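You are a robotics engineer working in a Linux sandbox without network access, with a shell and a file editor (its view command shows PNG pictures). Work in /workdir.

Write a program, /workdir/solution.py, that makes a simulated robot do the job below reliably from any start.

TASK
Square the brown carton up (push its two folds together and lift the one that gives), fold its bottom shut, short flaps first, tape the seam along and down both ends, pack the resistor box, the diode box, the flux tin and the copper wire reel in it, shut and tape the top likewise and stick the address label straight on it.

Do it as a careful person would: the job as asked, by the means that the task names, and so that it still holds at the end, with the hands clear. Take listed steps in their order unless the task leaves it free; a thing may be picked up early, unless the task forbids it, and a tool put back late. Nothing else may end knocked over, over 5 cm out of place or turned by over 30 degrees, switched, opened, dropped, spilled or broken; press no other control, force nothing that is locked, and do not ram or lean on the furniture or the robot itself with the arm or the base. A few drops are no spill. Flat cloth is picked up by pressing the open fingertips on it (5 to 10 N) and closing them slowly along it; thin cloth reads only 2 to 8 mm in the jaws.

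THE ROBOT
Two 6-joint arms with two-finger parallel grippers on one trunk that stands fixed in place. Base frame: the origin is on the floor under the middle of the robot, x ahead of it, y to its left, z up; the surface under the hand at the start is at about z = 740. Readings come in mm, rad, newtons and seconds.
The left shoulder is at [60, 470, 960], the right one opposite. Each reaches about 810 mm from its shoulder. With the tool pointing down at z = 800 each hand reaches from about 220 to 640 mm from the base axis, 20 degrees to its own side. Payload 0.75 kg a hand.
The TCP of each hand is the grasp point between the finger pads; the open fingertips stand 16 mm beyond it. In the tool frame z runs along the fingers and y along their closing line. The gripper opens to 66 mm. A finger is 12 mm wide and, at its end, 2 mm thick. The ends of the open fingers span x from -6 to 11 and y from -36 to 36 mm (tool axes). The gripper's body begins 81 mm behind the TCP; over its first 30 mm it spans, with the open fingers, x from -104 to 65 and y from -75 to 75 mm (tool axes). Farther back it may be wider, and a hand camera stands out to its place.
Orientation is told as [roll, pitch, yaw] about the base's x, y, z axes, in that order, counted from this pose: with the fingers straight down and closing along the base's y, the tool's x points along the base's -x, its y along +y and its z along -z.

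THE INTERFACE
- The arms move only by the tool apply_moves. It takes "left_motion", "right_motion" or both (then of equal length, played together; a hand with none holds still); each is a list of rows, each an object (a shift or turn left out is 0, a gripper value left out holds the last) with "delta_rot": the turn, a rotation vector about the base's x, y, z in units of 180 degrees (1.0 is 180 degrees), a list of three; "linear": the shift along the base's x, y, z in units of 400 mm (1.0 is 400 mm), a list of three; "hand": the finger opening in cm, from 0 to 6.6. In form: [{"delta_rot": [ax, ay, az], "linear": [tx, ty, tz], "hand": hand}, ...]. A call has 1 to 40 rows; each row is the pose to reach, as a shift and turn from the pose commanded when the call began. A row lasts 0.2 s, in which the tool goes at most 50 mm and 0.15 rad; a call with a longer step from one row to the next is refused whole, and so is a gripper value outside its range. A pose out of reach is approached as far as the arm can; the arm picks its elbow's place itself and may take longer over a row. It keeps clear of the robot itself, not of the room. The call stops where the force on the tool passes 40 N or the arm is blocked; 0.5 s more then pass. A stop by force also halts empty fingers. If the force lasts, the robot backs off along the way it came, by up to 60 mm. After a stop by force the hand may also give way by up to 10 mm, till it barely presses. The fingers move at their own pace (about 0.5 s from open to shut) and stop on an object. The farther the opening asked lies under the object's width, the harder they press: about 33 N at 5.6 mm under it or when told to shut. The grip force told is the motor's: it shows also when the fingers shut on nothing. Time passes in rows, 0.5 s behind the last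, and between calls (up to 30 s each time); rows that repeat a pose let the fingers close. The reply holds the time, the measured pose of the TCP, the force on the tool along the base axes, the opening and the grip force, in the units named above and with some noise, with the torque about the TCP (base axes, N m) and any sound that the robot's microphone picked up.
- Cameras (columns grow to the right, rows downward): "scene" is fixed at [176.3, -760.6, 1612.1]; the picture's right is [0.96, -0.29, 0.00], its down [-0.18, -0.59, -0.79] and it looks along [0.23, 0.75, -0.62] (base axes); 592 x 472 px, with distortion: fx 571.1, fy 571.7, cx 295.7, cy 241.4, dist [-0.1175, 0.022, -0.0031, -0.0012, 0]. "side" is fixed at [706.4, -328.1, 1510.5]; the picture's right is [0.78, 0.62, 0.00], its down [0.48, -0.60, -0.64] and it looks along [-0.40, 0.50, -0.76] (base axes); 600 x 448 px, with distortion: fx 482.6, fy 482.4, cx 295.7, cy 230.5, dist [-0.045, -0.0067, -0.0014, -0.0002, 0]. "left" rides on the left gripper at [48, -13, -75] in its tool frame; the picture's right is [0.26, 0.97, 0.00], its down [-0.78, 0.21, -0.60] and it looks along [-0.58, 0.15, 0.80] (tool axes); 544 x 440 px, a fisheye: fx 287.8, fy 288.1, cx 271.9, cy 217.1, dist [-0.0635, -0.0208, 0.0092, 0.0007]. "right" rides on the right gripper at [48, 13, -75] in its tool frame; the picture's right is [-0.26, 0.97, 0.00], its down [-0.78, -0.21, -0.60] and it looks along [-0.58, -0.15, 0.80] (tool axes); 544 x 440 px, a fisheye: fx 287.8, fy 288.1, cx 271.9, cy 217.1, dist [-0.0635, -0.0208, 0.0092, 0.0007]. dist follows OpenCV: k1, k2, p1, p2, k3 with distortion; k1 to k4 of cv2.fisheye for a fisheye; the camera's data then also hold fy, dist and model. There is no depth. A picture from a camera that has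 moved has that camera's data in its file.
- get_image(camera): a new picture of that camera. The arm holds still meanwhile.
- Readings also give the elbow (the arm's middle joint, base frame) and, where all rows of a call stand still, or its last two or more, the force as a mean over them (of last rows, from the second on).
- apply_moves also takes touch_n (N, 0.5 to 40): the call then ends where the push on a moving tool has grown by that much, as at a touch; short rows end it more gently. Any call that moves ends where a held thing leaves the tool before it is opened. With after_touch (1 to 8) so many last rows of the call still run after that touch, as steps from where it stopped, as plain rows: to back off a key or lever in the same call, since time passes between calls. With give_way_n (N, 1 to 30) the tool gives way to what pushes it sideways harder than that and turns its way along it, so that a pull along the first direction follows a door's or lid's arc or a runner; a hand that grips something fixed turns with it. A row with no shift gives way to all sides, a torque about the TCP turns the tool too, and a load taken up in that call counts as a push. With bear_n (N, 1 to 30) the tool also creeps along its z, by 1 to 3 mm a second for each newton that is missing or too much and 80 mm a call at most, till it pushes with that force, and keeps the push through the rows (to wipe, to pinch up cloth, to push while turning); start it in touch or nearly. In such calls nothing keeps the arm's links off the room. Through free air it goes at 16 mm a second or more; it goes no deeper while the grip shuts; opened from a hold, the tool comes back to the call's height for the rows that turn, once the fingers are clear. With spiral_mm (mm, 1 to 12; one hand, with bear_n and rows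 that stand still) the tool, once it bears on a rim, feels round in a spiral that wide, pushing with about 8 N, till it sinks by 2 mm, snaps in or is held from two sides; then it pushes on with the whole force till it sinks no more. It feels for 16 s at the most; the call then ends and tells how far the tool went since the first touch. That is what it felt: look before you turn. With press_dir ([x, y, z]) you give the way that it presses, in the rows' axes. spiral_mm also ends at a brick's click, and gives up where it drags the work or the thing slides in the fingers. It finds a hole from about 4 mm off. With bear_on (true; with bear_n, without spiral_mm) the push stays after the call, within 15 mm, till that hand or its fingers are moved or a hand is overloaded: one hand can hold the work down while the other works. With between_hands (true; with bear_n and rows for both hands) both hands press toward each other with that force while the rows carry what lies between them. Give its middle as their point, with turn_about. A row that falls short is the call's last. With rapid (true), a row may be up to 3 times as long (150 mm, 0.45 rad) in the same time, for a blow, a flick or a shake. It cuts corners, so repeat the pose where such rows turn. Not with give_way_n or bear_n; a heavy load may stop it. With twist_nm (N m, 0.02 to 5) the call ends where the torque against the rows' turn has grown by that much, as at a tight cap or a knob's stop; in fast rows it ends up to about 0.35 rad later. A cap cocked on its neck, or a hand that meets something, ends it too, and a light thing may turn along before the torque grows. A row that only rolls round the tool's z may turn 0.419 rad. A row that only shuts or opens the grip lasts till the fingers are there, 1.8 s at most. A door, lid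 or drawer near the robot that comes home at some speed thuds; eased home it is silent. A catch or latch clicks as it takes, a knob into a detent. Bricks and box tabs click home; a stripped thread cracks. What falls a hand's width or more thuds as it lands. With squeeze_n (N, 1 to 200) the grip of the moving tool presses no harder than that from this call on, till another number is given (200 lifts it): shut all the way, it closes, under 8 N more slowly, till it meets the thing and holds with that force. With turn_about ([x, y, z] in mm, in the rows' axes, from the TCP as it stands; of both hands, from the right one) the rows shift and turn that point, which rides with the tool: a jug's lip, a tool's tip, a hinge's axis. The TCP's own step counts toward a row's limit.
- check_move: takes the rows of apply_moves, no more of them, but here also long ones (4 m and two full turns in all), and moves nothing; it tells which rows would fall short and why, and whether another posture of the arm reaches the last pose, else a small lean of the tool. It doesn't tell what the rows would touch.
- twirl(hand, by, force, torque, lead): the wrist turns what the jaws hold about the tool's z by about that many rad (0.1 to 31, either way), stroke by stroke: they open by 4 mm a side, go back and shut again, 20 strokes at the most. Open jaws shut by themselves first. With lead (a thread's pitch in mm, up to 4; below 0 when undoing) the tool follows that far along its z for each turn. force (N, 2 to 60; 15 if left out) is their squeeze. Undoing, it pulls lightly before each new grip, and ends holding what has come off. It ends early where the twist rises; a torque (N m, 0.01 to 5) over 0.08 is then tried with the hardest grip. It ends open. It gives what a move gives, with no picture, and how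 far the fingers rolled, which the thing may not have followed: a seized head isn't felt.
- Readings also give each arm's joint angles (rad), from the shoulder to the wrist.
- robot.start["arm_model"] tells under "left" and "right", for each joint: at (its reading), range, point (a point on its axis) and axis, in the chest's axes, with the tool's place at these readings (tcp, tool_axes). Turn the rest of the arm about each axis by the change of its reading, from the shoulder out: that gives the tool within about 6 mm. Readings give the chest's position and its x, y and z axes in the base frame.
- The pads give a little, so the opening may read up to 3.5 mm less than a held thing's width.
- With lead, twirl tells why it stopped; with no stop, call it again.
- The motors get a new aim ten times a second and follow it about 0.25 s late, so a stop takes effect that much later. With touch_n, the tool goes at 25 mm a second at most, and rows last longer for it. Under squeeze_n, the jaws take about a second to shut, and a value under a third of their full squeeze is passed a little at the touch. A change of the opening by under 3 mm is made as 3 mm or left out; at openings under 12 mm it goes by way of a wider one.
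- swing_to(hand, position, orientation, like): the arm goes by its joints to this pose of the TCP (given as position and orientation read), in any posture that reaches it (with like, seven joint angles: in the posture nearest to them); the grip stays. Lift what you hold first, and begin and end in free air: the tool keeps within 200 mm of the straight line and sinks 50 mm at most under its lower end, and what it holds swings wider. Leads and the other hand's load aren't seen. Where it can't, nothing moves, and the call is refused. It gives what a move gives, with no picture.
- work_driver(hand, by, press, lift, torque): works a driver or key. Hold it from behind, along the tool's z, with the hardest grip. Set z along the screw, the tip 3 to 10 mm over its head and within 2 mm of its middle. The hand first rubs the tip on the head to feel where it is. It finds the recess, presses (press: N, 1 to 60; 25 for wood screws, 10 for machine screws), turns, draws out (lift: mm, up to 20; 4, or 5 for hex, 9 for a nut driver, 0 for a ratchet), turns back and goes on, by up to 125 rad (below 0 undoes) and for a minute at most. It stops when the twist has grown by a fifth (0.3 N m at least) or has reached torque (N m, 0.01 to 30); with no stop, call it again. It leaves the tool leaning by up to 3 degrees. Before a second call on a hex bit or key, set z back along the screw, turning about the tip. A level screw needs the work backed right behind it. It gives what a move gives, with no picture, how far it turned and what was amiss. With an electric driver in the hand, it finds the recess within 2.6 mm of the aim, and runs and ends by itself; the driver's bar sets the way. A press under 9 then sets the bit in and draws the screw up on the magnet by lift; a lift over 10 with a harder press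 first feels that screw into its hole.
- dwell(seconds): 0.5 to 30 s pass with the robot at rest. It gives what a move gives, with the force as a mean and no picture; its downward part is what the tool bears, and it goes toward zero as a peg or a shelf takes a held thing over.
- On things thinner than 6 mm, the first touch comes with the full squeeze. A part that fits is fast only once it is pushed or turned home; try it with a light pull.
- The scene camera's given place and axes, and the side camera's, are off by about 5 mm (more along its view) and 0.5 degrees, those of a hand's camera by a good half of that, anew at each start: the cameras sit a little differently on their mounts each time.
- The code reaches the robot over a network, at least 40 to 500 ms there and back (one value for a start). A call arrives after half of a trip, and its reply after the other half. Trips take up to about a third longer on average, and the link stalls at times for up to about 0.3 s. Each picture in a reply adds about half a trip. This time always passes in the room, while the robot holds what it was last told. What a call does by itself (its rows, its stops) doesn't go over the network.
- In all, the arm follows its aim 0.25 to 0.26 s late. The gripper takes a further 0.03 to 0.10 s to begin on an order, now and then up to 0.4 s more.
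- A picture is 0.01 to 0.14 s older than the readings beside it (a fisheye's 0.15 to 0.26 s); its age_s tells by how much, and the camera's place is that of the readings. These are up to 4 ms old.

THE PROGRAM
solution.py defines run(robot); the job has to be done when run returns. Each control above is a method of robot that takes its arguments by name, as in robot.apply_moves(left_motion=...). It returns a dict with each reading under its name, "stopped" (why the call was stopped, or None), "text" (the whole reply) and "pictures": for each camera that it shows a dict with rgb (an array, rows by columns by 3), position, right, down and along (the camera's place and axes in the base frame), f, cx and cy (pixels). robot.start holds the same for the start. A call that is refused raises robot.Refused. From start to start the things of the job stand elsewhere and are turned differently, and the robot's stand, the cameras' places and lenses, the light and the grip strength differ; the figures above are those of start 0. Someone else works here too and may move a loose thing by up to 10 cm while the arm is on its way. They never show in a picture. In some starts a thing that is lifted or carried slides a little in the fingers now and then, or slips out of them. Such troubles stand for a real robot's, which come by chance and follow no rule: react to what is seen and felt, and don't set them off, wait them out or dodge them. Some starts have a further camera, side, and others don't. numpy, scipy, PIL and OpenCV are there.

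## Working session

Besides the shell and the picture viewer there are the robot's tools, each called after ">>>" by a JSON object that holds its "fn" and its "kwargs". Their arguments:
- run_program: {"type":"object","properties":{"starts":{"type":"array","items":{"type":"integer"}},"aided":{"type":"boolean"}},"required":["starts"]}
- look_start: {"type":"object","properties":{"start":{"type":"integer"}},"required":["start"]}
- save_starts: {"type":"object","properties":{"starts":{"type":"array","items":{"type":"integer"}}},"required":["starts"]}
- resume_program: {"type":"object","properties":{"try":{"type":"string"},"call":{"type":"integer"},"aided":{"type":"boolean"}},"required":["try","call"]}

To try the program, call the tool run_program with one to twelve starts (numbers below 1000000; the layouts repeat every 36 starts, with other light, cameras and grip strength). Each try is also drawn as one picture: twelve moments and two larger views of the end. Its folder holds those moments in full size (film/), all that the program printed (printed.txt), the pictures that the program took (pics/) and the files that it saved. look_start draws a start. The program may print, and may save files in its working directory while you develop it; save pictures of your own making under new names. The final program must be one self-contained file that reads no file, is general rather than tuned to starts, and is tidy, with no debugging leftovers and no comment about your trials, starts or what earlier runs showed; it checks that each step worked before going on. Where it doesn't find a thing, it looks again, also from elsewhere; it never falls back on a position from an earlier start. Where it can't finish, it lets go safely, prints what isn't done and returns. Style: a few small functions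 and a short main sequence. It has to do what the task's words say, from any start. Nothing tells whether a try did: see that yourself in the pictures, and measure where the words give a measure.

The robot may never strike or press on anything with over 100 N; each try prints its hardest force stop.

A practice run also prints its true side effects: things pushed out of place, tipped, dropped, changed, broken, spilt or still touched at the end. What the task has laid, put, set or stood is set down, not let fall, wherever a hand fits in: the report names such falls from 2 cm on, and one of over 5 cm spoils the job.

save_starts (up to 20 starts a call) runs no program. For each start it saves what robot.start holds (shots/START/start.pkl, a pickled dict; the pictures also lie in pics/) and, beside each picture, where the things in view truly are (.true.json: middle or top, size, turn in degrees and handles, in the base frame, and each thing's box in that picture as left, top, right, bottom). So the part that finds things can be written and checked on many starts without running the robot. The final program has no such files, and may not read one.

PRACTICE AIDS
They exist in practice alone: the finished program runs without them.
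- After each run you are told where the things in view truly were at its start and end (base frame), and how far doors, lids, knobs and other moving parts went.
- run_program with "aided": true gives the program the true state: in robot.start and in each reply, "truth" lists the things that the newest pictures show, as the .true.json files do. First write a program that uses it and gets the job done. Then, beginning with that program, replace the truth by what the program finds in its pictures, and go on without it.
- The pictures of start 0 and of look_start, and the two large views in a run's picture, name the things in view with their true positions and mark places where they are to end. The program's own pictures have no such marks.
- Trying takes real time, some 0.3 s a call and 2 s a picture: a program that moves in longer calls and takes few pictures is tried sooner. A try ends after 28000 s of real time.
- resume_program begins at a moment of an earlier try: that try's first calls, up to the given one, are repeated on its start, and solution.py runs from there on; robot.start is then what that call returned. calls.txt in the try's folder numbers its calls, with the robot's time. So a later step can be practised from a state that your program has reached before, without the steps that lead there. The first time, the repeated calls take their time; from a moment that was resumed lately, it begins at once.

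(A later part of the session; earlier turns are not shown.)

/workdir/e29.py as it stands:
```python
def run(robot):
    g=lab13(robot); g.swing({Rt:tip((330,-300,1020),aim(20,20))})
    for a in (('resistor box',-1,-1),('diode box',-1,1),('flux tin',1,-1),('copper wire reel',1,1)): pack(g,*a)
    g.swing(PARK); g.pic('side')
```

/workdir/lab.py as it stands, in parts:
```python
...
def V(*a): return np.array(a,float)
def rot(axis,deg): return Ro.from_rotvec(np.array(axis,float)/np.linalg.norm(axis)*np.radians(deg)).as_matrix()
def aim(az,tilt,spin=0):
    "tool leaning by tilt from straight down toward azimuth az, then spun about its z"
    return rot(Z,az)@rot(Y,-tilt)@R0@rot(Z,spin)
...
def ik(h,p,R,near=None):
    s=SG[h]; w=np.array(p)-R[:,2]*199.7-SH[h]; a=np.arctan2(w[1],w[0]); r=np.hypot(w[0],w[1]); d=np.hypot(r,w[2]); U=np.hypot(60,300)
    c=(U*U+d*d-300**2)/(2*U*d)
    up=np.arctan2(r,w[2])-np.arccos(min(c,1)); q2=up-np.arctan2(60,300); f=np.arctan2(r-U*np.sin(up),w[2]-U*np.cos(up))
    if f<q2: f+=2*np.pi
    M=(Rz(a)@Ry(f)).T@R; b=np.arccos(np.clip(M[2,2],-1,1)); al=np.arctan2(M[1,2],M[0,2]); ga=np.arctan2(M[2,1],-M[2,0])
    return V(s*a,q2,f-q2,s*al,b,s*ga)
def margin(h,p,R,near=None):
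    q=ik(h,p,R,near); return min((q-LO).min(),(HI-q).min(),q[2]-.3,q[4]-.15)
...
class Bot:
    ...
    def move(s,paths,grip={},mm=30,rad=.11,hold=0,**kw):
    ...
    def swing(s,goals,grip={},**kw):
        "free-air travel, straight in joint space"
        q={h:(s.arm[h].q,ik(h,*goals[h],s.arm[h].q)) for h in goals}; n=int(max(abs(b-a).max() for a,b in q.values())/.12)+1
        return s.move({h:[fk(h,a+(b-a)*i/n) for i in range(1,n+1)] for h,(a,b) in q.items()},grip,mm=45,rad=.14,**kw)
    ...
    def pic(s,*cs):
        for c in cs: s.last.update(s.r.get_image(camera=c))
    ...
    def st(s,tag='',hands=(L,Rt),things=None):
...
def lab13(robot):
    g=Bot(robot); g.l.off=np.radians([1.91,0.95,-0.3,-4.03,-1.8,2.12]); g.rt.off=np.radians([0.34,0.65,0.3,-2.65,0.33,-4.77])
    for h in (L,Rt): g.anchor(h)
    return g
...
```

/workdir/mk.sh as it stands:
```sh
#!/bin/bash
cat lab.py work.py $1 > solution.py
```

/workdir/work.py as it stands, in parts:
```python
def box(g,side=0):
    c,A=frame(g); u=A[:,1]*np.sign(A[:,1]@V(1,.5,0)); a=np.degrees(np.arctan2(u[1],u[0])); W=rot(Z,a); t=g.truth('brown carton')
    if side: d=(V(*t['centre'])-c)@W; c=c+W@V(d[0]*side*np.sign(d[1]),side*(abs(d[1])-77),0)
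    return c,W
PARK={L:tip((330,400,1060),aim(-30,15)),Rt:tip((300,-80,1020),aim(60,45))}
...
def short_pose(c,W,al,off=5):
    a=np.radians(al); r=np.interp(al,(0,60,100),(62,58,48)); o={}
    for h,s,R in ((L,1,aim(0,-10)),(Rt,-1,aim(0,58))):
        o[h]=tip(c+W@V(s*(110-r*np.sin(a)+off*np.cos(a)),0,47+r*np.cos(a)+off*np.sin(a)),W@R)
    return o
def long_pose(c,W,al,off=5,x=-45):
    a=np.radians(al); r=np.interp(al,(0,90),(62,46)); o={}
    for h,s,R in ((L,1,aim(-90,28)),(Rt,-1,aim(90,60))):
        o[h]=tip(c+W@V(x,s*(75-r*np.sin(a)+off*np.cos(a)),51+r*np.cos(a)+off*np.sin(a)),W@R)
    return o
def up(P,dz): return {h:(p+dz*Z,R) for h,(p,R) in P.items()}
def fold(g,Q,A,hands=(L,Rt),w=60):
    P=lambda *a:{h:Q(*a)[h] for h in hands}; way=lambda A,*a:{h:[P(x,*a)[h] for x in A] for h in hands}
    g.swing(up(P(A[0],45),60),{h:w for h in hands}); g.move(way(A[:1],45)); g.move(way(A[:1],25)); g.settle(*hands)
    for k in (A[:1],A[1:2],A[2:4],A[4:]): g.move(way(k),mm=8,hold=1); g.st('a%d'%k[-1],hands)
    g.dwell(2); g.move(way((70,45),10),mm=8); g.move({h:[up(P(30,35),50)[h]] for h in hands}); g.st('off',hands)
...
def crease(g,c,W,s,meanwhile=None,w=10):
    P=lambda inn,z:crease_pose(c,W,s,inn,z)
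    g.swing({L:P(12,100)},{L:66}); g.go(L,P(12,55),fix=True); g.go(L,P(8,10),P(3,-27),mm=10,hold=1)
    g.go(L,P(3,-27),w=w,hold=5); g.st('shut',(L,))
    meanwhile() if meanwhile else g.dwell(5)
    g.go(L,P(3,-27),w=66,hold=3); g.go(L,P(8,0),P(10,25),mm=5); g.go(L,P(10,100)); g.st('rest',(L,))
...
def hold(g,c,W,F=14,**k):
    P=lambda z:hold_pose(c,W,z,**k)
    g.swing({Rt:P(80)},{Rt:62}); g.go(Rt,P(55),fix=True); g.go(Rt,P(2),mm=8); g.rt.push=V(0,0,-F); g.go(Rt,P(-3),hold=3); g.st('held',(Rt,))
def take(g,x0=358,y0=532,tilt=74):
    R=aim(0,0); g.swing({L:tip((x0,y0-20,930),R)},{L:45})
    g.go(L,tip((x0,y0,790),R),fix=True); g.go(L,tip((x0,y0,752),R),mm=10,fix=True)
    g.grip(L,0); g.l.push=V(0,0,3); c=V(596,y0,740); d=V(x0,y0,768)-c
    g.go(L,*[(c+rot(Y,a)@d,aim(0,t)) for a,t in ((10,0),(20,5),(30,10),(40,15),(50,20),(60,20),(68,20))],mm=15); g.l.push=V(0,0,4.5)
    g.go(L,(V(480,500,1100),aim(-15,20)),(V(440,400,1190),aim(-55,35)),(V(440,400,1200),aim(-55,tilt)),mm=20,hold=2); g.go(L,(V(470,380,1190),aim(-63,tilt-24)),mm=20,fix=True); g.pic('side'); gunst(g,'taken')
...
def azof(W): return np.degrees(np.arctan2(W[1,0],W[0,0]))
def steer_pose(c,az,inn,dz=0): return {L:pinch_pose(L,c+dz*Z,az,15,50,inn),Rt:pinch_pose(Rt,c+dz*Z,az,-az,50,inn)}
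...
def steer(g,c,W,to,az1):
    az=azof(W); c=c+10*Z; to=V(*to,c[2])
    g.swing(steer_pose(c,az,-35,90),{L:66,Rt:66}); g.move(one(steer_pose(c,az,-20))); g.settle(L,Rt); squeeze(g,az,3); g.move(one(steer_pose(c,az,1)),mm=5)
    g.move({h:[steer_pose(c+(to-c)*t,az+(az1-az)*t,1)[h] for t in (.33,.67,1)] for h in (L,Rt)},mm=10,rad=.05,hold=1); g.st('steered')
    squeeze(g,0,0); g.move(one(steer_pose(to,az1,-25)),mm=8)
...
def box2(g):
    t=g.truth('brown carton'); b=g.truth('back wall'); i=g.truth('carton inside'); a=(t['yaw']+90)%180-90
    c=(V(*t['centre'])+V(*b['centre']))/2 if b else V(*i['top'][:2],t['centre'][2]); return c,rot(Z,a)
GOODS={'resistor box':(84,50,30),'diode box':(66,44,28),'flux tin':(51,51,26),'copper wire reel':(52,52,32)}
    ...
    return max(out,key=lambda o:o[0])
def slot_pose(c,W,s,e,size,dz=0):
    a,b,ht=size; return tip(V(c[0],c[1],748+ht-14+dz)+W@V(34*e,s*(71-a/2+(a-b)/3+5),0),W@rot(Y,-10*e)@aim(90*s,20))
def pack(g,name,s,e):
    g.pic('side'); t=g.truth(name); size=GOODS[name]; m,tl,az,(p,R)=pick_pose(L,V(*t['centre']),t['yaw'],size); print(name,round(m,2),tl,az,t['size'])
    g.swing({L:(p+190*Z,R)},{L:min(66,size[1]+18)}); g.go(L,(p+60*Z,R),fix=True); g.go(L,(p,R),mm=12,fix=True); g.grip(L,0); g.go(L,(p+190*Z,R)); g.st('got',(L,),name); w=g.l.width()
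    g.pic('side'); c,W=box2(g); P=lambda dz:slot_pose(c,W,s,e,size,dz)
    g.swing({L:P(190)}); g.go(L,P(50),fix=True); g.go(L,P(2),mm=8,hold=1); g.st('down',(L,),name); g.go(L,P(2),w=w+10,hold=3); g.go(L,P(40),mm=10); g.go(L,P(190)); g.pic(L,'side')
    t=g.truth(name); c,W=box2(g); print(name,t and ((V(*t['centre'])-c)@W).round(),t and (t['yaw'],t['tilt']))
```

```bash
cd /workdir && python - <<'E'
import re
s=open('work.py').read()
s=s.replace("W@rot(Y,-10*e)@aim(90*s,20))","W@rot(Y,-10*e)@aim(90*s+TW*(s>0),20))")
s=s.replace("def slot_pose(","TW=0\ndef slot_pose(")
open('work.py','w').write(s)
E
cat > /tmp/t.py <<'E'
exec(open('lab.py').read()); exec(open('work.py').read())
c=V(376,189,792); W=rot(Z,31)
for TW in (-20,-10,0,10,20):
  for s,e,n in ((1,-1,'flux tin'),(1,1,'copper wire reel')):
    for dz in (0,190):
        P=slot_pose(c,W,s,e,GOODS[n],dz); print(TW,s,e,dz,ik(L,*P),round(margin(L,*P),2))
E
python /tmp/t.py
```

```text
-20 1 -1 0 [ 0.79  0.6   1.74 -0.03  1.13  2.54] 0.51
-20 1 -1 190 [ 0.79  0.29  1.53 -0.03  1.65  2.53] 0.53
-20 1 1 0 [ 0.8   0.61  1.74 -0.4   1.1   2.83] 0.23
-20 1 1 190 [ 0.8   0.3   1.54 -0.35  1.58  2.64] 0.42
-10 1 -1 0 [0.77 0.62 1.71 0.01 1.17 2.67] 0.39
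-10 1 -1 190 [0.77 0.32 1.51 0.01 1.68 2.67] 0.38
-10 1 1 0 [ 0.77  0.62  1.71 -0.34  1.12  2.94] 0.12
-10 1 1 190 [ 0.77  0.31  1.5  -0.31  1.61  2.77] 0.28
0 1 -1 0 [0.74 0.64 1.69 0.06 1.2  2.79] 0.27
0 1 -1 190 [0.74 0.33 1.49 0.06 1.7  2.82] 0.24
0 1 1 0 [ 0.75  0.62  1.69 -0.28  1.14  3.05] 0.01
0 1 1 190 [ 0.75  0.33  1.48 -0.26  1.63  2.91] 0.14
10 1 -1 0 [0.71 0.65 1.67 0.11 1.22 2.91] 0.15
10 1 -1 190 [0.71 0.34 1.48 0.11 1.72 2.96] 0.09
10 1 1 0 [ 0.72  0.63  1.67 -0.22  1.15 -3.12] -0.07
10 1 1 190 [ 0.72  0.33  1.46 -0.21  1.65  3.05] 0.0
20 1 -1 0 [0.68 0.66 1.67 0.16 1.23 3.03] 0.03
20 1 -1 190 [0.68 0.35 1.48 0.16 1.73 3.11] -0.05
20 1 1 0 [ 0.69  0.62  1.67 -0.17  1.15 -3.01] 0.04
20 1 1 190 [ 0.69  0.34  1.45 -0.15  1.65 -3.09] -0.04
```

```bash
cd /workdir && sed -i 's/^TW=0/TW=-12/' work.py && ./mk.sh e29.py && tail -1 runs/072_start13/calls.txt
```

```text
302 501.6 s get_image
```

>>> {"fn": "resume_program", "kwargs": {"try": "072_start13", "call": 302, "aided": true}}

```text
start 13: the program ran to its end; ended at 649 s after 96 calls; force stops 0; side effects: none; picture: runs/073_start13/film.png
truly, at the start (base frame, mm): resistor box middle [296.0, 14.0, 755.0], turned 74.0 degrees; brown carton inside top [395.0, 345.0, 818.0], turned -90.0 degrees; diode box middle [450.0, 29.0, 754.0], turned 63.0 degrees; flux tin middle [406.0, -80.0, 753.0], turned -90.0 degrees; copper wire reel middle [320.0, -96.0, 756.0], turned -90.0 degrees; address label middle [545.0, -25.0, 815.0], turned -90.0 degrees; brown carton left bottom flap middle [355.0, 380.0, 748.0], turned to 0.0 degrees (shut 90.0, open 0.0); brown carton front bottom flap middle [351.0, 345.0, 742.0], turned to 0.0 degrees (shut 90.0, open 0.0); brown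 carton left wall middle [440.0, 380.0, 748.0], turned to 2.0 degrees (shut 90.0, open 0.0); brown carton back bottom flap middle [351.0, 195.0, 751.0], turned to 0.0 degrees (shut 90.0, open 0.0); brown carton right bottom flap middle [355.0, 160.0, 744.0], turned to -0.0 degrees (shut 90.0, open 0.0); red tape gun middle [443.0, 550.0, 769.0], turned 0.0 degrees; brown carton left top flap middle [525.0, 380.0, 748.0], turned to 0.0 degrees (shut 90.0, open 0.0); black banana plug middle [329.0, -191.0, 746.0], turned 90.0 degrees; brown carton front top flap middle [529.0, 345.0, 742.0], turned to 0.0 degrees (shut 90.0, open 0.0); brown carton back wall middle [440.0, 195.0, 751.0], turned to 178.0 degrees (shut 90.0, open 0.0)
truly, at the end (base frame, mm): brown carton middle [417.0, 176.0, 793.0], turned -156.0 degrees; resistor box middle [360.0, 205.0, 762.0], turned 115.0 degrees; brown carton inside top [386.0, 246.0, 748.0], turned -156.0 degrees; diode box middle [429.0, 228.0, 761.0], turned 115.0 degrees; flux tin middle [335.0, 271.0, 760.0], turned 57.0 degrees; copper wire reel middle [398.0, 301.0, 763.0], turned 70.0 degrees; address label middle [545.0, -25.0, 815.0], turned -90.0 degrees; brown carton back top flap middle [337.0, 341.0, 867.0], turned to -51.3 degrees (shut 90.0, open 0.0); brown carton left top flap middle [485.0, 291.0, 877.0], turned to 0.3 degrees (shut 90.0, open 0.0); brown carton right top flap middle [281.0, 199.0, 877.0], turned to 0.8 degrees (shut 90.0, open 0.0); brown carton back wall middle [349.0, 314.0, 792.0], turned to 92.3 degrees (shut 90.0, open 0.0); black banana plug middle [329.0, -191.0, 746.0], turned 90.0 degrees; brown carton front top flap middle [427.0, 153.0, 872.0], turned to -41.7 degrees (shut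 90.0, open 0.0); green banana plug middle [298.0, -224.0, 746.0], turned 90.0 degrees; blue banana plug middle [391.0, -188.0, 746.0], turned 90.0 degrees; red banana plug middle [360.0, -226.0, 746.0], turned 90.0 degrees
truly, parts that move: brown carton left bottom flap turns from 90 (shut) to 0 (open) degrees: 0 at the start, 0 to 90.8 on the way, 89.9 at the end; brown carton front bottom flap turns from 90 (shut) to 0 (open) degrees: 0 at the start, 0 to 90.4 on the way, 90.3 at the end; brown carton left wall turns from 90 (shut) to 0 (open) degrees: 2 at the start, 2 to 87.7 on the way, 87.7 at the end; brown carton back bottom flap turns from 90 (shut) to 0 (open) degrees: 0 at the start, 0 to 90 on the way, 89.9 at the end; brown carton right bottom flap turns from 90 (shut) to 0 (open) degrees: -0 at the start, -0 to 90.7 on the way, 90 at the end; brown carton left top flap turns from 90 (shut) to 0 (open) degrees: 0 at the start, 0 to 0.3 on the way, 0.3 at the end; brown carton front top flap turns from 90 (shut) to 0 (open) degrees: 0 at the start, -90.1 to 0 on the way, -41.7 at the end; brown carton back wall turns from 90 (shut) to 0 (open) degrees: 178 at the start, 92.3 to 178 on the way, 92.3 at the end
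resistor box 0.22 20 254.0 [84.0, 50.0, 30.0]
got t522 |l 289,1,942 e3,-3,4 F0,0,-4 w49 | [carton 417,173,792 y-156.0 t90] ft-48 rb90 rw87@281,197,792 [or box 292,18,939 y74.0 t0]
down t529 |l 373,188,766 e0,-1,0 F1,0,3 w49 | [carton 417,173,792 y-156.0 t90] bb89 fb90 ft-48 lb90 lw87@486,287,792 rb90 rw87@281,197,792 [or box 363,204,763 y115.0 t10]
resistor box [-37. -27. -31.] (115.0, 0)
diode box 0.16 20 243.0 [66.0, 44.0, 28.0]
got t553 |l 465,38,924 e-20,-19,20 F-10,8,-3 w42 | [carton 417,173,792 y-156.0 t90] fb90 ft-41 lw87@486,288,792 rw87@281,197,792 [de box 468,52,926 y68.0 t3]
down t564 |l 436,212,764 e1,0,0 F1,0,2 w42 | [carton 417,173,792 y-156.0 t90] bb89 fb90 ft-41 lb90 lw87@486,288,792 rb90 rw87@281,197,792 [de box 430,226,764 y115.0 t10]
diode box [ 35. -34. -32.] (115.0, 10)
flux tin 0.2 35 -45 [51.0, 51.0, 26.0]
got t586 |l 407,-81,936 e2,-2,6 F-1,1,-4 w50 | [carton 417,173,792 y-156.0 t90] ft-41 rw87@281,197,792 [ux tin 403,-75,936 y-90.0 t1]
down t602 |l 336,276,765 e-2,0,-3 F0,-1,9 w50 | [carton 416,174,793 y-157.0 t90] bb89 bt-51 fb90 lb90 lw87@486,288,792 rb89 rw87@281,199,792 [ux tin 334,270,766 y58.0 t19]
flux tin [-33.  43. -32.] (56.0, 8)
copper wire reel 0.23 20 -60 [52.0, 52.0, 32.0]
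got t625 |l 322,-99,948 e0,-2,0 F-4,7,-6 w51 | [carton 417,174,792 y-157.0 t90] ft-41 rw87@281,199,792 [e reel 320,-93,946 y-91.0 t0]
down t638 |l 397,302,768 e1,1,0 F0,0,1 w51 | [carton 417,176,792 y-156.0 t90] bb89 bt-51 fb90 lb90 lw87@485,290,792 rb90 rw87@281,199,792 [e reel 396,299,765 y71.0 t11]
copper wire reel [ 36.  45. -30.] (70.0, 0)
```

View /workdir/runs/073_start13/film.png

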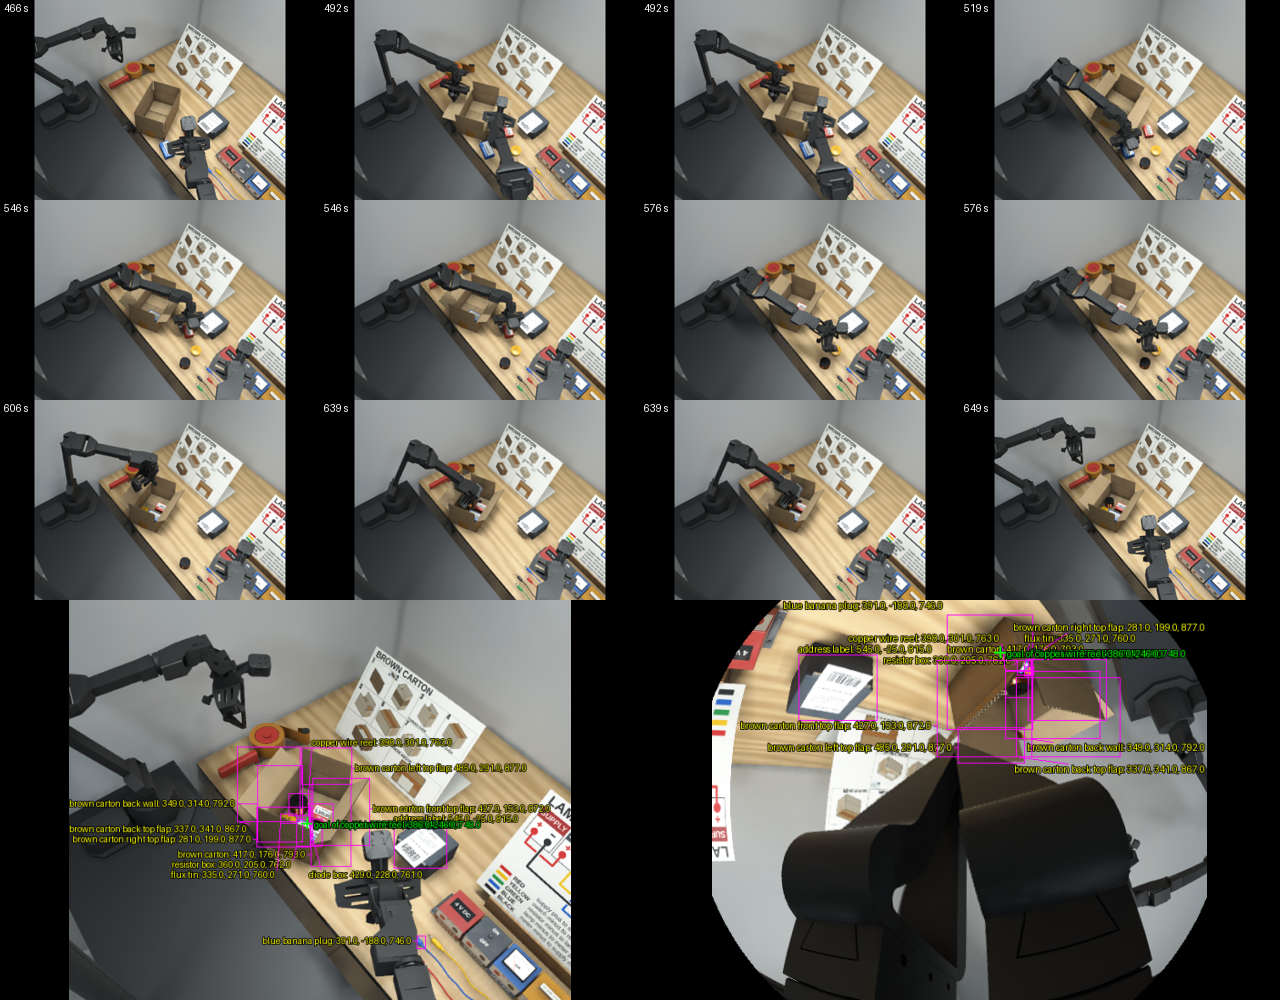

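```bash
cd /workdir && tail -5 runs/072_start13/printed.txt; head -3 runs/073_start13/printed.txt; ls runs/073_start13 runs/073_start13/pics | head -40; cat e28.py
```

```text
s60 t487 |l 317,289,880 e-2,5,-6 F5,-5,6 w0 |r 430,91,891 e7,-8,-17 F0,9,3 w0 | [carton 417,126,793 y-149.0 t90] bb89 bt-47 fb90 ft-39 lw87@470,248,792 rw87@280,132,793
s90 t491 |l 312,301,848 e-1,1,-2 F-1,0,8 w0 |r 440,80,861 e1,-5,-14 F-1,5,8 w0 | [carton 418,125,792 y-149.0 t90] bb89 bt-83 fb90 ft-75 lw87@471,247,792 rw87@280,132,792
s100 t492 |l 311,301,839 e-1,1,-2 F-1,1,7 w0 |r 443,78,851 e-1,-3,-14 F1,3,7 w0 | [carton 418,125,792 y-149.0 t90] bb90 bt-93 fb90 ft-87 lw87@471,247,792 rw87@280,132,792
splayed t498 |l 329,271,969 e-1,0,0 F0,0,-4 w0 |r 425,105,976 e-1,1,-6 F-2,-3,-3 w0 | [carton 418,125,792 y-149.0 t90] bb90 bt-52 fb90 ft-49 lw87@472,247,792 rw87@280,132,792
end t502 |l 331,399,1061 e-1,1,-1 F4,-1,4 w0 |r 301,-80,1020 e-1,0,0 F3,5,2 w0 | [carton 418,125,792 y-149.0 t90] bt-52 ft-49 rw87@280,132,792
resistor box 0.22 20 254.0 [84.0, 50.0, 30.0]
got t522 |l 289,1,942 e3,-3,4 F0,0,-4 w49 | [carton 417,173,792 y-156.0 t90] ft-48 rb90 rw87@281,197,792 [or box 292,18,939 y74.0 t0]
down t529 |l 373,188,766 e0,-1,0 F1,0,3 w49 | [carton 417,173,792 y-156.0 t90] bb89 fb90 ft-48 lb90 lw87@486,287,792 rb90 rw87@281,197,792 [or box 363,204,763 y115.0 t10]
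runs/073_start13:
calls.txt
film
film.png
pics
printed.txt
solution.py

runs/073_start13/pics:
360_side.json
360_side.png
364_side.json
364_side.png
376_side.json
376_side.png
383_left.json
383_left.png
384_side.json
384_side.png
385_side.json
385_side.png
400_side.json
400_side.png
410_left.json
410_left.png
411_side.json
411_side.png
412_side.json
412_side.png
426_side.json
426_side.png
437_left.json
437_left.png
438_side.json
438_side.png
439_side.json
439_side.png
447_side.json
447_side.png
458_left.json
def run(robot):
    g=lab13(robot); g.pic('side'); tipover(g,*box(g)); g.pic('side'); assert g.truth('brown carton')['centre'][2]<860; upright(g,V(396,200,854),0,(380,185),31); g.swing(PARK); g.pic('side')
```

View /workdir/v/lay.png

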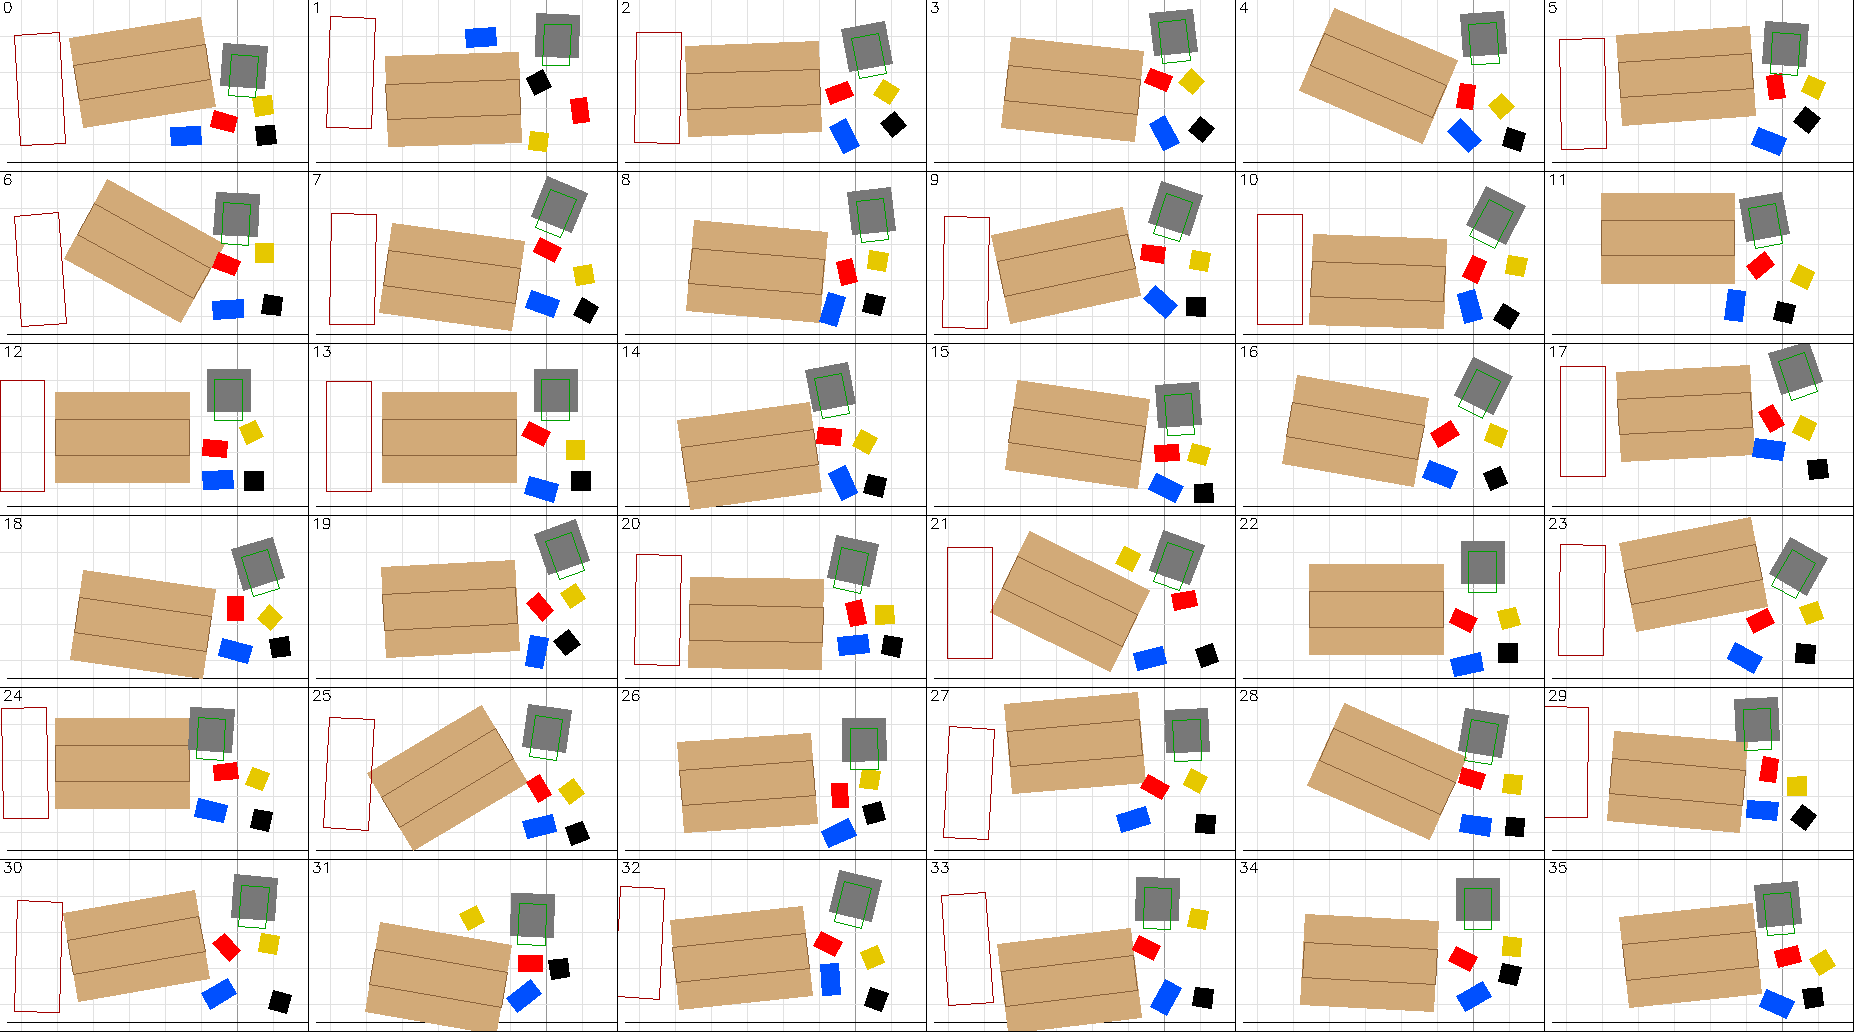

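```bash
cd /workdir
cat lay.py; cat tr.py; cat e9.py
```

```text
from tr import *
import cv2
K=.36; W,H=int(860*K),int(480*K)
def px(p): return (int((660-p[1])*K),int((700-p[0])*K))
def rect(im,c,a,b,yaw,col,th=1):
    t=np.radians(yaw); u=np.array([np.cos(t),np.sin(t)]); v=np.array([-u[1],u[0]])
    P=np.array([px(np.array(c[:2])+i*a/2*u+j*b/2*v) for i,j in((1,1),(1,-1),(-1,-1),(-1,1))])
    (cv2.fillPoly(im,[P],col) if th<0 else cv2.polylines(im,[P],True,col,th))
ims=[]
for s in range(36):
    t=truth(s); im=np.full((H,W,3),255,np.uint8)
    for y in range(-200,700,100): cv2.line(im,px((220,y)),px((700,y)),(225,)*3 if y else (150,)*3)
    for x in range(300,700,100): cv2.line(im,px((x,-200)),px((x,660)),(225,)*3)
    cv2.line(im,px((250,-200)),px((250,640)),(0,0,0))
    i=t['brown carton inside']; a=np.radians(i['yaw']); u=np.array([np.cos(a),np.sin(a)]); v=np.array([-u[1],u[0]])
    c=np.array(i['top'][:2])+45*v+75*u; rect(im,c,370,250,i['yaw'],(120,170,210),-1); rect(im,c,370,98,i['yaw'],(60,100,140))
    for n,col in (('resistor box',(255,80,0)),('diode box',(0,0,255)),('flux tin',(0,200,230)),('copper wire reel',(0,0,0))):
        g=t[n]; rect(im,g['centre'],*g['size'][:2],g['yaw'],col,-1)
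    l=t['address label']; a=np.radians(l['yaw']); v=np.array([-np.sin(a),np.cos(a)]); rect(im,np.array(l['centre'][:2])+26*v,120,118,l['yaw'],(120,120,120),-1); rect(im,l['centre'],76,114,l['yaw'],(0,160,0))
    if 'red tape gun' in t: g=t['red tape gun']; rect(im,g['centre'],307,125,g['yaw'],(0,0,160))
    if 'label feeder' in t: g=t['label feeder']; print(s,np.array(g['centre'])-l['centre'],g['size'],g['yaw'],l['yaw'])
    cv2.putText(im,str(s),(2,12),0,.5,(0,0,0)); im[:,-1]=0; im[-1]=0; ims.append(im)
cv2.imwrite('v/lay.png',np.vstack([np.hstack(ims[i:i+6]) for i in range(0,36,6)]))
import json,glob,pickle,numpy as np
def truth(s):
    d={}
    for f in glob.glob(f'/workdir/shots/{s}/pics/*.true.json'):
        for t in json.load(open(f))['things']:
            d[t['name']]=t
    return d
def start(s): return pickle.load(open(f'/workdir/shots/{s}/start.pkl','rb'))
def slide(g):
    R=aim(0,0)
    g.go(L,tip((440,270,800),R),w=66); g.go(L,tip((440,270,765),R),fix=True); g.l.push=V(0,0,-10)
    g.go(L,tip((440,270,748),R),mm=5,hold=1)
    g.go(L,tip((365,270,748),R),mm=8,hold=1); g.l.push=V(0,0,0); g.by(L,(0,0,60))
def square(g,w=18,wl=6):
    xl,y,_=g.truth('left wall')['centre']; y+=75; yr=y-370
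    LP=lambda y,z,t=28,wl=wl:at((xl,y,z),aim(-90,t,-90),(3,-wl/2-2,16)); RP=lambda y,z:at((xl,y,z),aim(85,30,90),(3,w/2+2,16))
    zl,zr=733+(wl+4)*np.sin(np.radians(28)),735+(w+4)*.5
    g.swing({L:LP(y+15,800),Rt:RP(yr-15,800)},{L:wl,Rt:w})
    g.move({L:[LP(y+12,765)],Rt:[RP(yr-12,765)]},hold=1); g.settle(L,Rt)
    g.l.push=V(0,0,-3); g.rt.push=V(0,0,-3)
    g.move({L:[LP(y+8,zl)],Rt:[RP(yr-8,zr)]},mm=6,hold=1); pass
    g.l.push=V(0,-5,-3); g.rt.push=V(0,5,-3)
    g.move({L:[LP(y-2,zl)],Rt:[RP(yr+2,zr)]},mm=4,hold=1); g.st('in'); zl+=2; zr+=2
    def pose(h,th,P,tl=28):
        t=np.radians(th); D=np.sqrt(220**2+150**2+2*220*150*np.cos(t)); d=V(0,-np.sqrt(D*D-h*h),h)/D
        g.l.push=P*d*V(1,1,0); g.rt.push=-P*d*V(1,1,.5)
        return {L:[LP(yr-D*d[1],zl,tl)],Rt:[RP(yr+1,zr+h)]}
    for a in [(22,2,6),(22,2,9),(22,2,12),(22,2,15),(22,2,18),(22,2,21)]:
        g.move(pose(*a),mm=8,hold=1); print(a[2],end=' ')
        if g.truth('left wall')['now']>5: break
    else: return
    zl+=4
    for a in [(45,18,8),(75,30,6),(108,47,4),(130,62,3),(143,75,3,36),(145,87,3,45)]: g.move(pose(*a),mm=8,hold=1)
    g.rt.push=V(0,2,-10); g.go(Rt,RP(yr+3,zr+140),hold=1); g.st('hold')
    g.l.push=V(0,0,0); g.by(L,(0,30,30)); g.by(L,(0,100,150)); p=g.rt.goal[0]+g.rt.goal[1]@V(3,w/2+2,16)
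    C=lambda th:V(0,-150*np.cos(np.radians(th)),150*np.sin(np.radians(th))-150)
    arc=lambda th,dz=0:at(p+C(th)+dz*Z,aim(np.interp(th,(90,135),(85,68)),np.interp(th,(90,135),(30,46)),90),(3,np.interp(th,(110,135),(w/2+2,w/4)),16))
    for th in (100,110,120,128,135,138):
        g.rt.push=V(0,3,np.interp(th,(100,135),(-10,-4))); g.go(Rt,arc(th),mm=8); g.st('o%d'%th,(Rt,))
    g.rt.push=V(0,0,0)
    for th in (125,110,100,90,82): g.go(Rt,arc(th,np.interp(th,(90,125),(12,6))),mm=8); g.st('b%d'%th,(Rt,))
    g.by(Rt,(-10,-30,30)); g.st('free')
def run(robot):
    g=lab13(robot); g.pic('side'); slide(g); square(g); g.pic('side')
```

```bash
cd /workdir && cat e23.py; cat e24.py; cat e25.py; tail -1 runs/073_start13/calls.txt
```

```text
def run(robot):
    g=lab13(robot); standup(g,(375,190),27); g.pic('side'); shorts(g,*box(g,1)); c,W=box(g)
    fold(g,lambda *a:long_pose(c,W,*a),(0,15,35,55,70,85)); g.swing({L:PARK[L]})
    hold(g,*box(g)); g.pic('side')
def run(robot):
    g=hold13(robot); g.pic('side'); c,W=box(g); g.told.add('heard: rip')
    az=np.degrees(np.arctan2(W[1,0],W[0,0])); rel=gunrel(g); top=c+55*Z; say=lambda t:gunsay(g,t,top,W)
    P=lambda x,z,lean:gunpose(rel,top+W@V(x,0,z),lean,az-90)
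    g.go(L,P(140,20,8),P(140,-45,17),mm=20,fix=True); say('pre'); rel=gunrel(g); print(g.l.joints())
    for x in (110,103,96,89,82,75,68):
        g.go(L,P(x,-44,17),P(x,-38,17),mm=4,hold=2); heard='heard' in g.last['text']; say((x,round(g.l.width(),1)))
        if heard: break
    x-=4
    for z in (-25,-10,5,12,18,24): g.go(L,P(x,z,17),mm=4,hold=1); say((x,z))
    g.l.push=V(0,0,-4.5); g.go(L,P(x-5,11,17),hold=3); say('down'); g.go(L,P(30,11,5),mm=4,hold=1); say('laid')
def run(robot):
    g=hold13(robot); g.anchor(Rt); g.pic('side'); c,W=V(362,196,866),rot(Z,31.8); g.told|={'heard: rip','heard: rip, rip','heard: rip, rip, rip'}
    az=np.degrees(np.arctan2(W[1,0],W[0,0])); rel=gunrel(g); top=c+55*Z; say=lambda t:gunsay(g,t,top,W); g.l.where=rel[0]; snap(g,L,'left0'); snap(g,Rt,'right0')
    P=lambda x,z,lean,y=0:gunpose(rel,top+W@V(x,y,z),lean,az-90)
    H=lambda z:hold_pose(c+W@V(0,-35,0),W,z,x=15,az=60,tilt=60)
    g.swing({Rt:H(60)}); g.go(Rt,H(30),fix=True); g.go(Rt,H(2),mm=6); g.rt.push=V(0,0,-16); g.go(Rt,H(-3),hold=3); g.st('held',(Rt,))
    g.go(L,P(-60,60,-20),P(-160,40,-50),P(-150,-20,-56),fix=True); say('pre'); rel=gunrel(g); snap(g,L,'left1'); snap(g,Rt,'right1')
    for y in (8,0):
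      for x in (-125,-110,-100):
        g.go(L,P(x,-12,-56,y),mm=4,hold=2); say((x,y))
      g.go(L,P(-100,-28,-56,y),mm=4,hold=2); say('dn'); snap(g,L,'left2')
      g.go(L,P(-150,-20,-56),mm=6,fix=True); say('pre'); rel=gunrel(g)
    g.go(L,P(-150,35,-40),P(-70,30,-30),fix=True); rel=gunrel(g); g.go(L,P(-70,11,-30),mm=3,hold=1); say('on'); g.l.load=V(0,0,-9); g.go(L,P(-70,11,-30),hold=3); say('press'); snap(g,L,'left3')
    for x in (-85,-100,-110): g.go(L,P(x,11,-35),mm=4,hold=1); say(x)
    g.l.load=V(0,0,0); g.go(L,P(-140,30,-35),mm=5,hold=1); say('off');g.go(L,P(-170,90,-35),mm=5,hold=1); say('off')
    g.rt.push=V(0,0,0); g.by(Rt,(0,-30,60)); g.swing({Rt:PARK[Rt]}); g.go(L,(V(400,400,1200),aim(-63,35))); g.pic('side','scene')
398 649.0 s get_image
```

```bash
cd /workdir && cat > e30.py <<'E'
def run(robot):
    g=lab13(robot); g.pic('side'); c,W=box2(g); print(c,azof(W))
    fold(g,lambda *a:short_pose(c,W,*a),(0,15,35,55,75,95),w=0); g.swing({Rt:PARK[Rt]}); g.pic('side'); c,W=box2(g)
    crease(g,c,W,1); crease(g,c,W,-1); g.pic('side'); c,W=box2(g)
    fold(g,lambda *a:long_pose(c,W,*a),(-50,-20,10,35,55,70,85)); g.swing(PARK); g.pic('side'); g.st('end')
E
./mk.sh e30.py; cat > /tmp/t.py <<'E'
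exec(open('lab.py').read()); exec(open('work.py').read())
c=V(383,245,792); W=rot(Z,24)
for a in (0,35,75,95):
    print(a,[round(margin(h,*P),2) for h,P in short_pose(c,W,a).items()])
for a in ((-50,45),(-50,5),(0,),(35,),(85,)):
    print(a,[(round(margin(h,*P),2),P[0].round()) for h,P in long_pose(c,W,*a).items()])
E
python /tmp/t.py
```

```text
0 [np.float64(0.7), np.float64(0.1)]
35 [np.float64(0.78), np.float64(-0.1)]
75 [np.float64(0.78), np.float64(-0.13)]
95 [np.float64(0.75), np.float64(-0.16)]
(-50, 45) [(np.float64(0.43), array([277., 372., 863.])), (np.float64(0.18), array([409.,  76., 856.]))]
(-50, 5) [(np.float64(0.52), array([288., 348., 893.])), (np.float64(0.18), array([399.,  99., 887.]))]
(0,) [(np.float64(0.54), array([306., 307., 919.])), (np.float64(0.07), array([380., 141., 913.]))]
(35,) [(np.float64(0.45), array([320., 277., 906.])), (np.float64(-0.1), array([367., 171., 900.]))]
(85,) [(np.float64(0.3), array([327., 260., 866.])), (np.float64(-0.15), array([359., 188., 860.]))]
```

```bash
cd /workdir && sed -i 's/(Rt,-1,aim(0,58)))/(Rt,-1,aim(28,60)))/; s/(Rt,-1,aim(90,60)))/(Rt,-1,aim(62,62)))/' work.py && ./mk.sh e30.py && python /tmp/t.py
```

```text
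0 [np.float64(0.7), np.float64(0.28)]
35 [np.float64(0.78), np.float64(0.26)]
75 [np.float64(0.78), np.float64(0.22)]
95 [np.float64(0.75), np.float64(0.19)]
(-50, 45) [(np.float64(0.43), array([277., 372., 863.])), (np.float64(0.42), array([402.,  74., 856.]))]
(-50, 5) [(np.float64(0.52), array([288., 348., 893.])), (np.float64(0.38), array([392.,  98., 887.]))]
(0,) [(np.float64(0.54), array([306., 307., 919.])), (np.float64(0.34), array([373., 140., 913.]))]
(35,) [(np.float64(0.45), array([320., 277., 906.])), (np.float64(0.3), array([360., 170., 899.]))]
(85,) [(np.float64(0.3), array([327., 260., 866.])), (np.float64(0.24), array([353., 186., 860.]))]
```

>>> {"fn": "resume_program", "kwargs": {"try": "073_start13", "call": 398, "aided": true}}

```text
start 13: the program ran to its end; ended at 751 s after 56 calls; force stops 0; side effects: none; picture: runs/074_start13/film.png
truly, at the start (base frame, mm): resistor box middle [296.0, 14.0, 755.0], turned 74.0 degrees; brown carton inside top [395.0, 345.0, 818.0], turned -90.0 degrees; diode box middle [450.0, 29.0, 754.0], turned 63.0 degrees; flux tin middle [406.0, -80.0, 753.0], turned -90.0 degrees; copper wire reel middle [320.0, -96.0, 756.0], turned -90.0 degrees; address label middle [545.0, -25.0, 815.0], turned -90.0 degrees; brown carton left bottom flap middle [355.0, 380.0, 748.0], turned to 0.0 degrees (shut 90.0, open 0.0); brown carton front bottom flap middle [351.0, 345.0, 742.0], turned to 0.0 degrees (shut 90.0, open 0.0); brown carton left wall middle [440.0, 380.0, 748.0], turned to 2.0 degrees (shut 90.0, open 0.0); brown carton back bottom flap middle [351.0, 195.0, 751.0], turned to 0.0 degrees (shut 90.0, open 0.0); brown carton right bottom flap middle [355.0, 160.0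, 744.0], turned to -0.0 degrees (shut 90.0, open 0.0); red tape gun middle [443.0, 550.0, 769.0], turned 0.0 degrees; brown carton left top flap middle [525.0, 380.0, 748.0], turned to 0.0 degrees (shut 90.0, open 0.0); black banana plug middle [329.0, -191.0, 746.0], turned 90.0 degrees; brown carton front top flap middle [529.0, 345.0, 742.0], turned to 0.0 degrees (shut 90.0, open 0.0); brown carton back wall middle [440.0, 195.0, 751.0], turned to 178.0 degrees (shut 90.0, open 0.0)
truly, at the end (base frame, mm): brown carton middle [413.0, 197.0, 792.0], turned -157.0 degrees; resistor box middle [363.0, 229.0, 762.0], turned 112.0 degrees; copper wire reel middle [384.0, 315.0, 762.0], turned 65.0 degrees; address label middle [545.0, -25.0, 815.0], turned -90.0 degrees; brown carton back top flap middle [357.0, 315.0, 873.0], turned to 38.1 degrees (shut 90.0, open 0.0); brown carton front top flap middle [402.0, 223.0, 869.0], turned to 47.8 degrees (shut 90.0, open 0.0); black banana plug middle [329.0, -191.0, 746.0], turned 90.0 degrees; brown carton right top flap middle [312.0, 240.0, 835.0], turned to 96.3 degrees (shut 90.0, open 0.0); brown carton back wall middle [348.0, 337.0, 792.0], turned to 92.3 degrees (shut 90.0, open 0.0); brown carton left top flap middle [449.0, 294.0, 835.0], turned to 95.8 degrees (shut 90.0, open 0.0); green banana plug middle [298.0, -224.0, 746.0], turned 90.0 degrees; blue banana plug middle [391.0, -188.0, 746.0], turned 90.0 degrees; red banana plug middle [360.0, -226.0, 746.0], turned 90.0 degrees; yellow banana plug middle [422.0, -222.0, 746.0], turned 90.0 degrees; brown carton right wall middle [277.0, 224.0, 792.0], turned to 87.7 degrees (shut 90.0, open 0.0); brown carton left wall middle [484.0, 310.0, 792.0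], turned to 87.7 degrees (shut 90.0, open 0.0)
truly, parts that move: brown carton left bottom flap turns from 90 (shut) to 0 (open) degrees: 0 at the start, 0 to 90.8 on the way, 89.8 at the end; brown carton front bottom flap turns from 90 (shut) to 0 (open) degrees: 0 at the start, 0 to 90.3 on the way, 90 at the end; brown carton left wall turns from 90 (shut) to 0 (open) degrees: 2 at the start, 2 to 87.7 on the way, 87.7 at the end; brown carton back bottom flap turns from 90 (shut) to 0 (open) degrees: 0 at the start, 0 to 90 on the way, 90 at the end; brown carton right bottom flap turns from 90 (shut) to 0 (open) degrees: -0 at the start, -0 to 90.7 on the way, 89.7 at the end; brown carton left top flap turns from 90 (shut) to 0 (open) degrees: 0 at the start, 0 to 166.1 on the way, 95.8 at the end; brown carton front top flap turns from 90 (shut) to 0 (open) degrees: 0 at the start, -75.1 to 88.4 on the way, 47.8 at the end; brown carton back wall turns from 90 (shut) to 0 (open) degrees: 178 at the start, 92.3 to 178 on the way, 92.3 at the end
7@485,291,792 rb90 rw87@281,199,792
a15 t664 |l 476,290,902 e-3,-4,-2 F10,0,1 w0 |r 286,208,899 e7,-4,1 F-4,-10,2 w0 | [carton 417,176,793 y-156.0 t90] bt-51 ft-41 lb89 lt17 lw87@485,291,792 rb89 rt9 rw87@281,199,792
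a55 t666 |l 446,274,880 e-3,-3,-3 F8,-1,1 w0 |r 313,225,882 e11,-6,-5 F-5,-10,5 w0 | [carton 417,176,792 y-156.0 t90] bt-51 ft-41 lb89 lt50 lw87@485,291,792 rb89 rt47 rw87@281,199,792
a95 t668 |l 437,267,843 e1,2,-3 F0,-1,6 w0 |r 328,222,845 e0,-2,-5 F1,2,4 w0 | [carton 417,176,792 y-156.0 t90] bt-51 ft-41 lb89 lt82 lw87@485,291,792 rb89 rt93 rw87@281,199,792
off t674 |l 485,290,958 e-1,0,1 F-7,2,-2 w0 |r 282,202,956 e0,-2,3 F2,10,-2 w0 | [carton 417,176,792 y-156.0 t90] bt-51 ft-41 lb89 lt45 lw87@485,291,792 rb89 rt52 rw87@281,199,792
STOP stopped in row 2 (left hand): the held thing left the tool; the commanded pose is now the measured one
shut t689 |l 490,270,812 e0,0,0 F4,-3,0 w10 | [carton 411,178,792 y-157.0 t90] bb90 bt-51 fb90 ft-41 lb89 lt164 lw87@480,292,792 rt52
rest t701 |l 482,266,938 e0,-1,1 F-1,0,-3 w66 | [carton 410,178,792 y-157.0 t90] bb90 bt-51 fb90 ft-41 lb89 lt96 lw87@479,292,792 rt52
STOP stopped in row 2 (left hand): the held thing left the tool; the commanded pose is now the measured one
shut t712 |l 296,180,812 e-3,0,0 F5,-2,3 w13 | [carton 413,179,792 y-157.0 t90] bb90 bt-51 fb90 ft-41 lt95 rb89 rt160 rw87@278,204,792
rest t723 |l 302,184,936 e-1,0,3 F0,0,-3 w66 | [carton 413,179,792 y-157.0 t90] bb90 bt-51 fb90 ft-41 lt95 rb89 rt96 rw87@277,204,792
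a-50 t736 |l 289,348,881 e0,-1,-2 F-1,1,-5 w60 |r 389,115,878 e-1,0,1 F1,-1,-3 w60 | [carton 410,194,792 y-159.0 t90] bb90 bt-28 fb90 ft-44 lt95 rb89 rt96 rw87@275,223,792
a-20 t737 |l 298,326,900 e1,-2,-1 F-1,2,-6 w60 |r 381,136,900 e-3,2,-1 F-2,-7,0 w60 | [carton 411,193,792 y-158.0 t90] bb90 bt-9 fb90 ft-17 lt95 rb89 rt96 rw87@276,221,792
a35 t740 |l 321,277,892 e-1,-2,0 F-6,5,1 w60 |r 364,183,878 e-8,4,13 F-4,-12,4 w60 | [carton 412,194,792 y-158.0 t90] bb90 bt41 fb90 ft40 lt95 rb89 rt96 rw87@276,222,792
a85 t742 |l 330,258,856 e-3,-1,-3 F2,1,7 w60 |r 353,207,853 e-3,-2,-1 F-4,-6,8 w60 | [carton 413,197,792 y-157.0 t90] bb90 bt80 fb90 ft88 lt95 rb89 rt96 rw87@277,224,792
off t748 |l 309,303,960 e0,-1,0 F0,-1,-4 w60 |r 367,159,955 e1,1,5 F5,8,-1 w60 | [carton 413,197,792 y-157.0 t90] bb90 bt38 fb90 ft47 lt95 rb89 rt96 rw87@277,224,792
end t751 |l 329,402,1063 e1,-2,-3 F0,-1,-2 w60 |r 296,-82,1008 e3,1,12 F3,4,1 w60 | [carton 413,197,792 y-157.0 t90] bt38 ft47 lt95 rt96
```

```bash
cd /workdir && cat > e31.py <<'E'
def run(robot):
    g=lab13(robot); g.pic('side'); c,W=box(g); steer(g,c,W,(385,205),36); g.move({h:[up(steer_pose(V(385,205,802),36,-45),120)[h]] for h in (L,Rt)}); g.pic('side'); c,W=box(g); print(c,azof(W))
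    fold(g,lambda *a:long_pose(c,W,*a),(30,45,60,75,85,93)); g.swing({L:PARK[L]}); hold(g,*box(g)); take(g,355,530,58)
E
./mk.sh e31.py; tail -1 runs/074_start13/calls.txt
```

```text
454 751.0 s get_image
```

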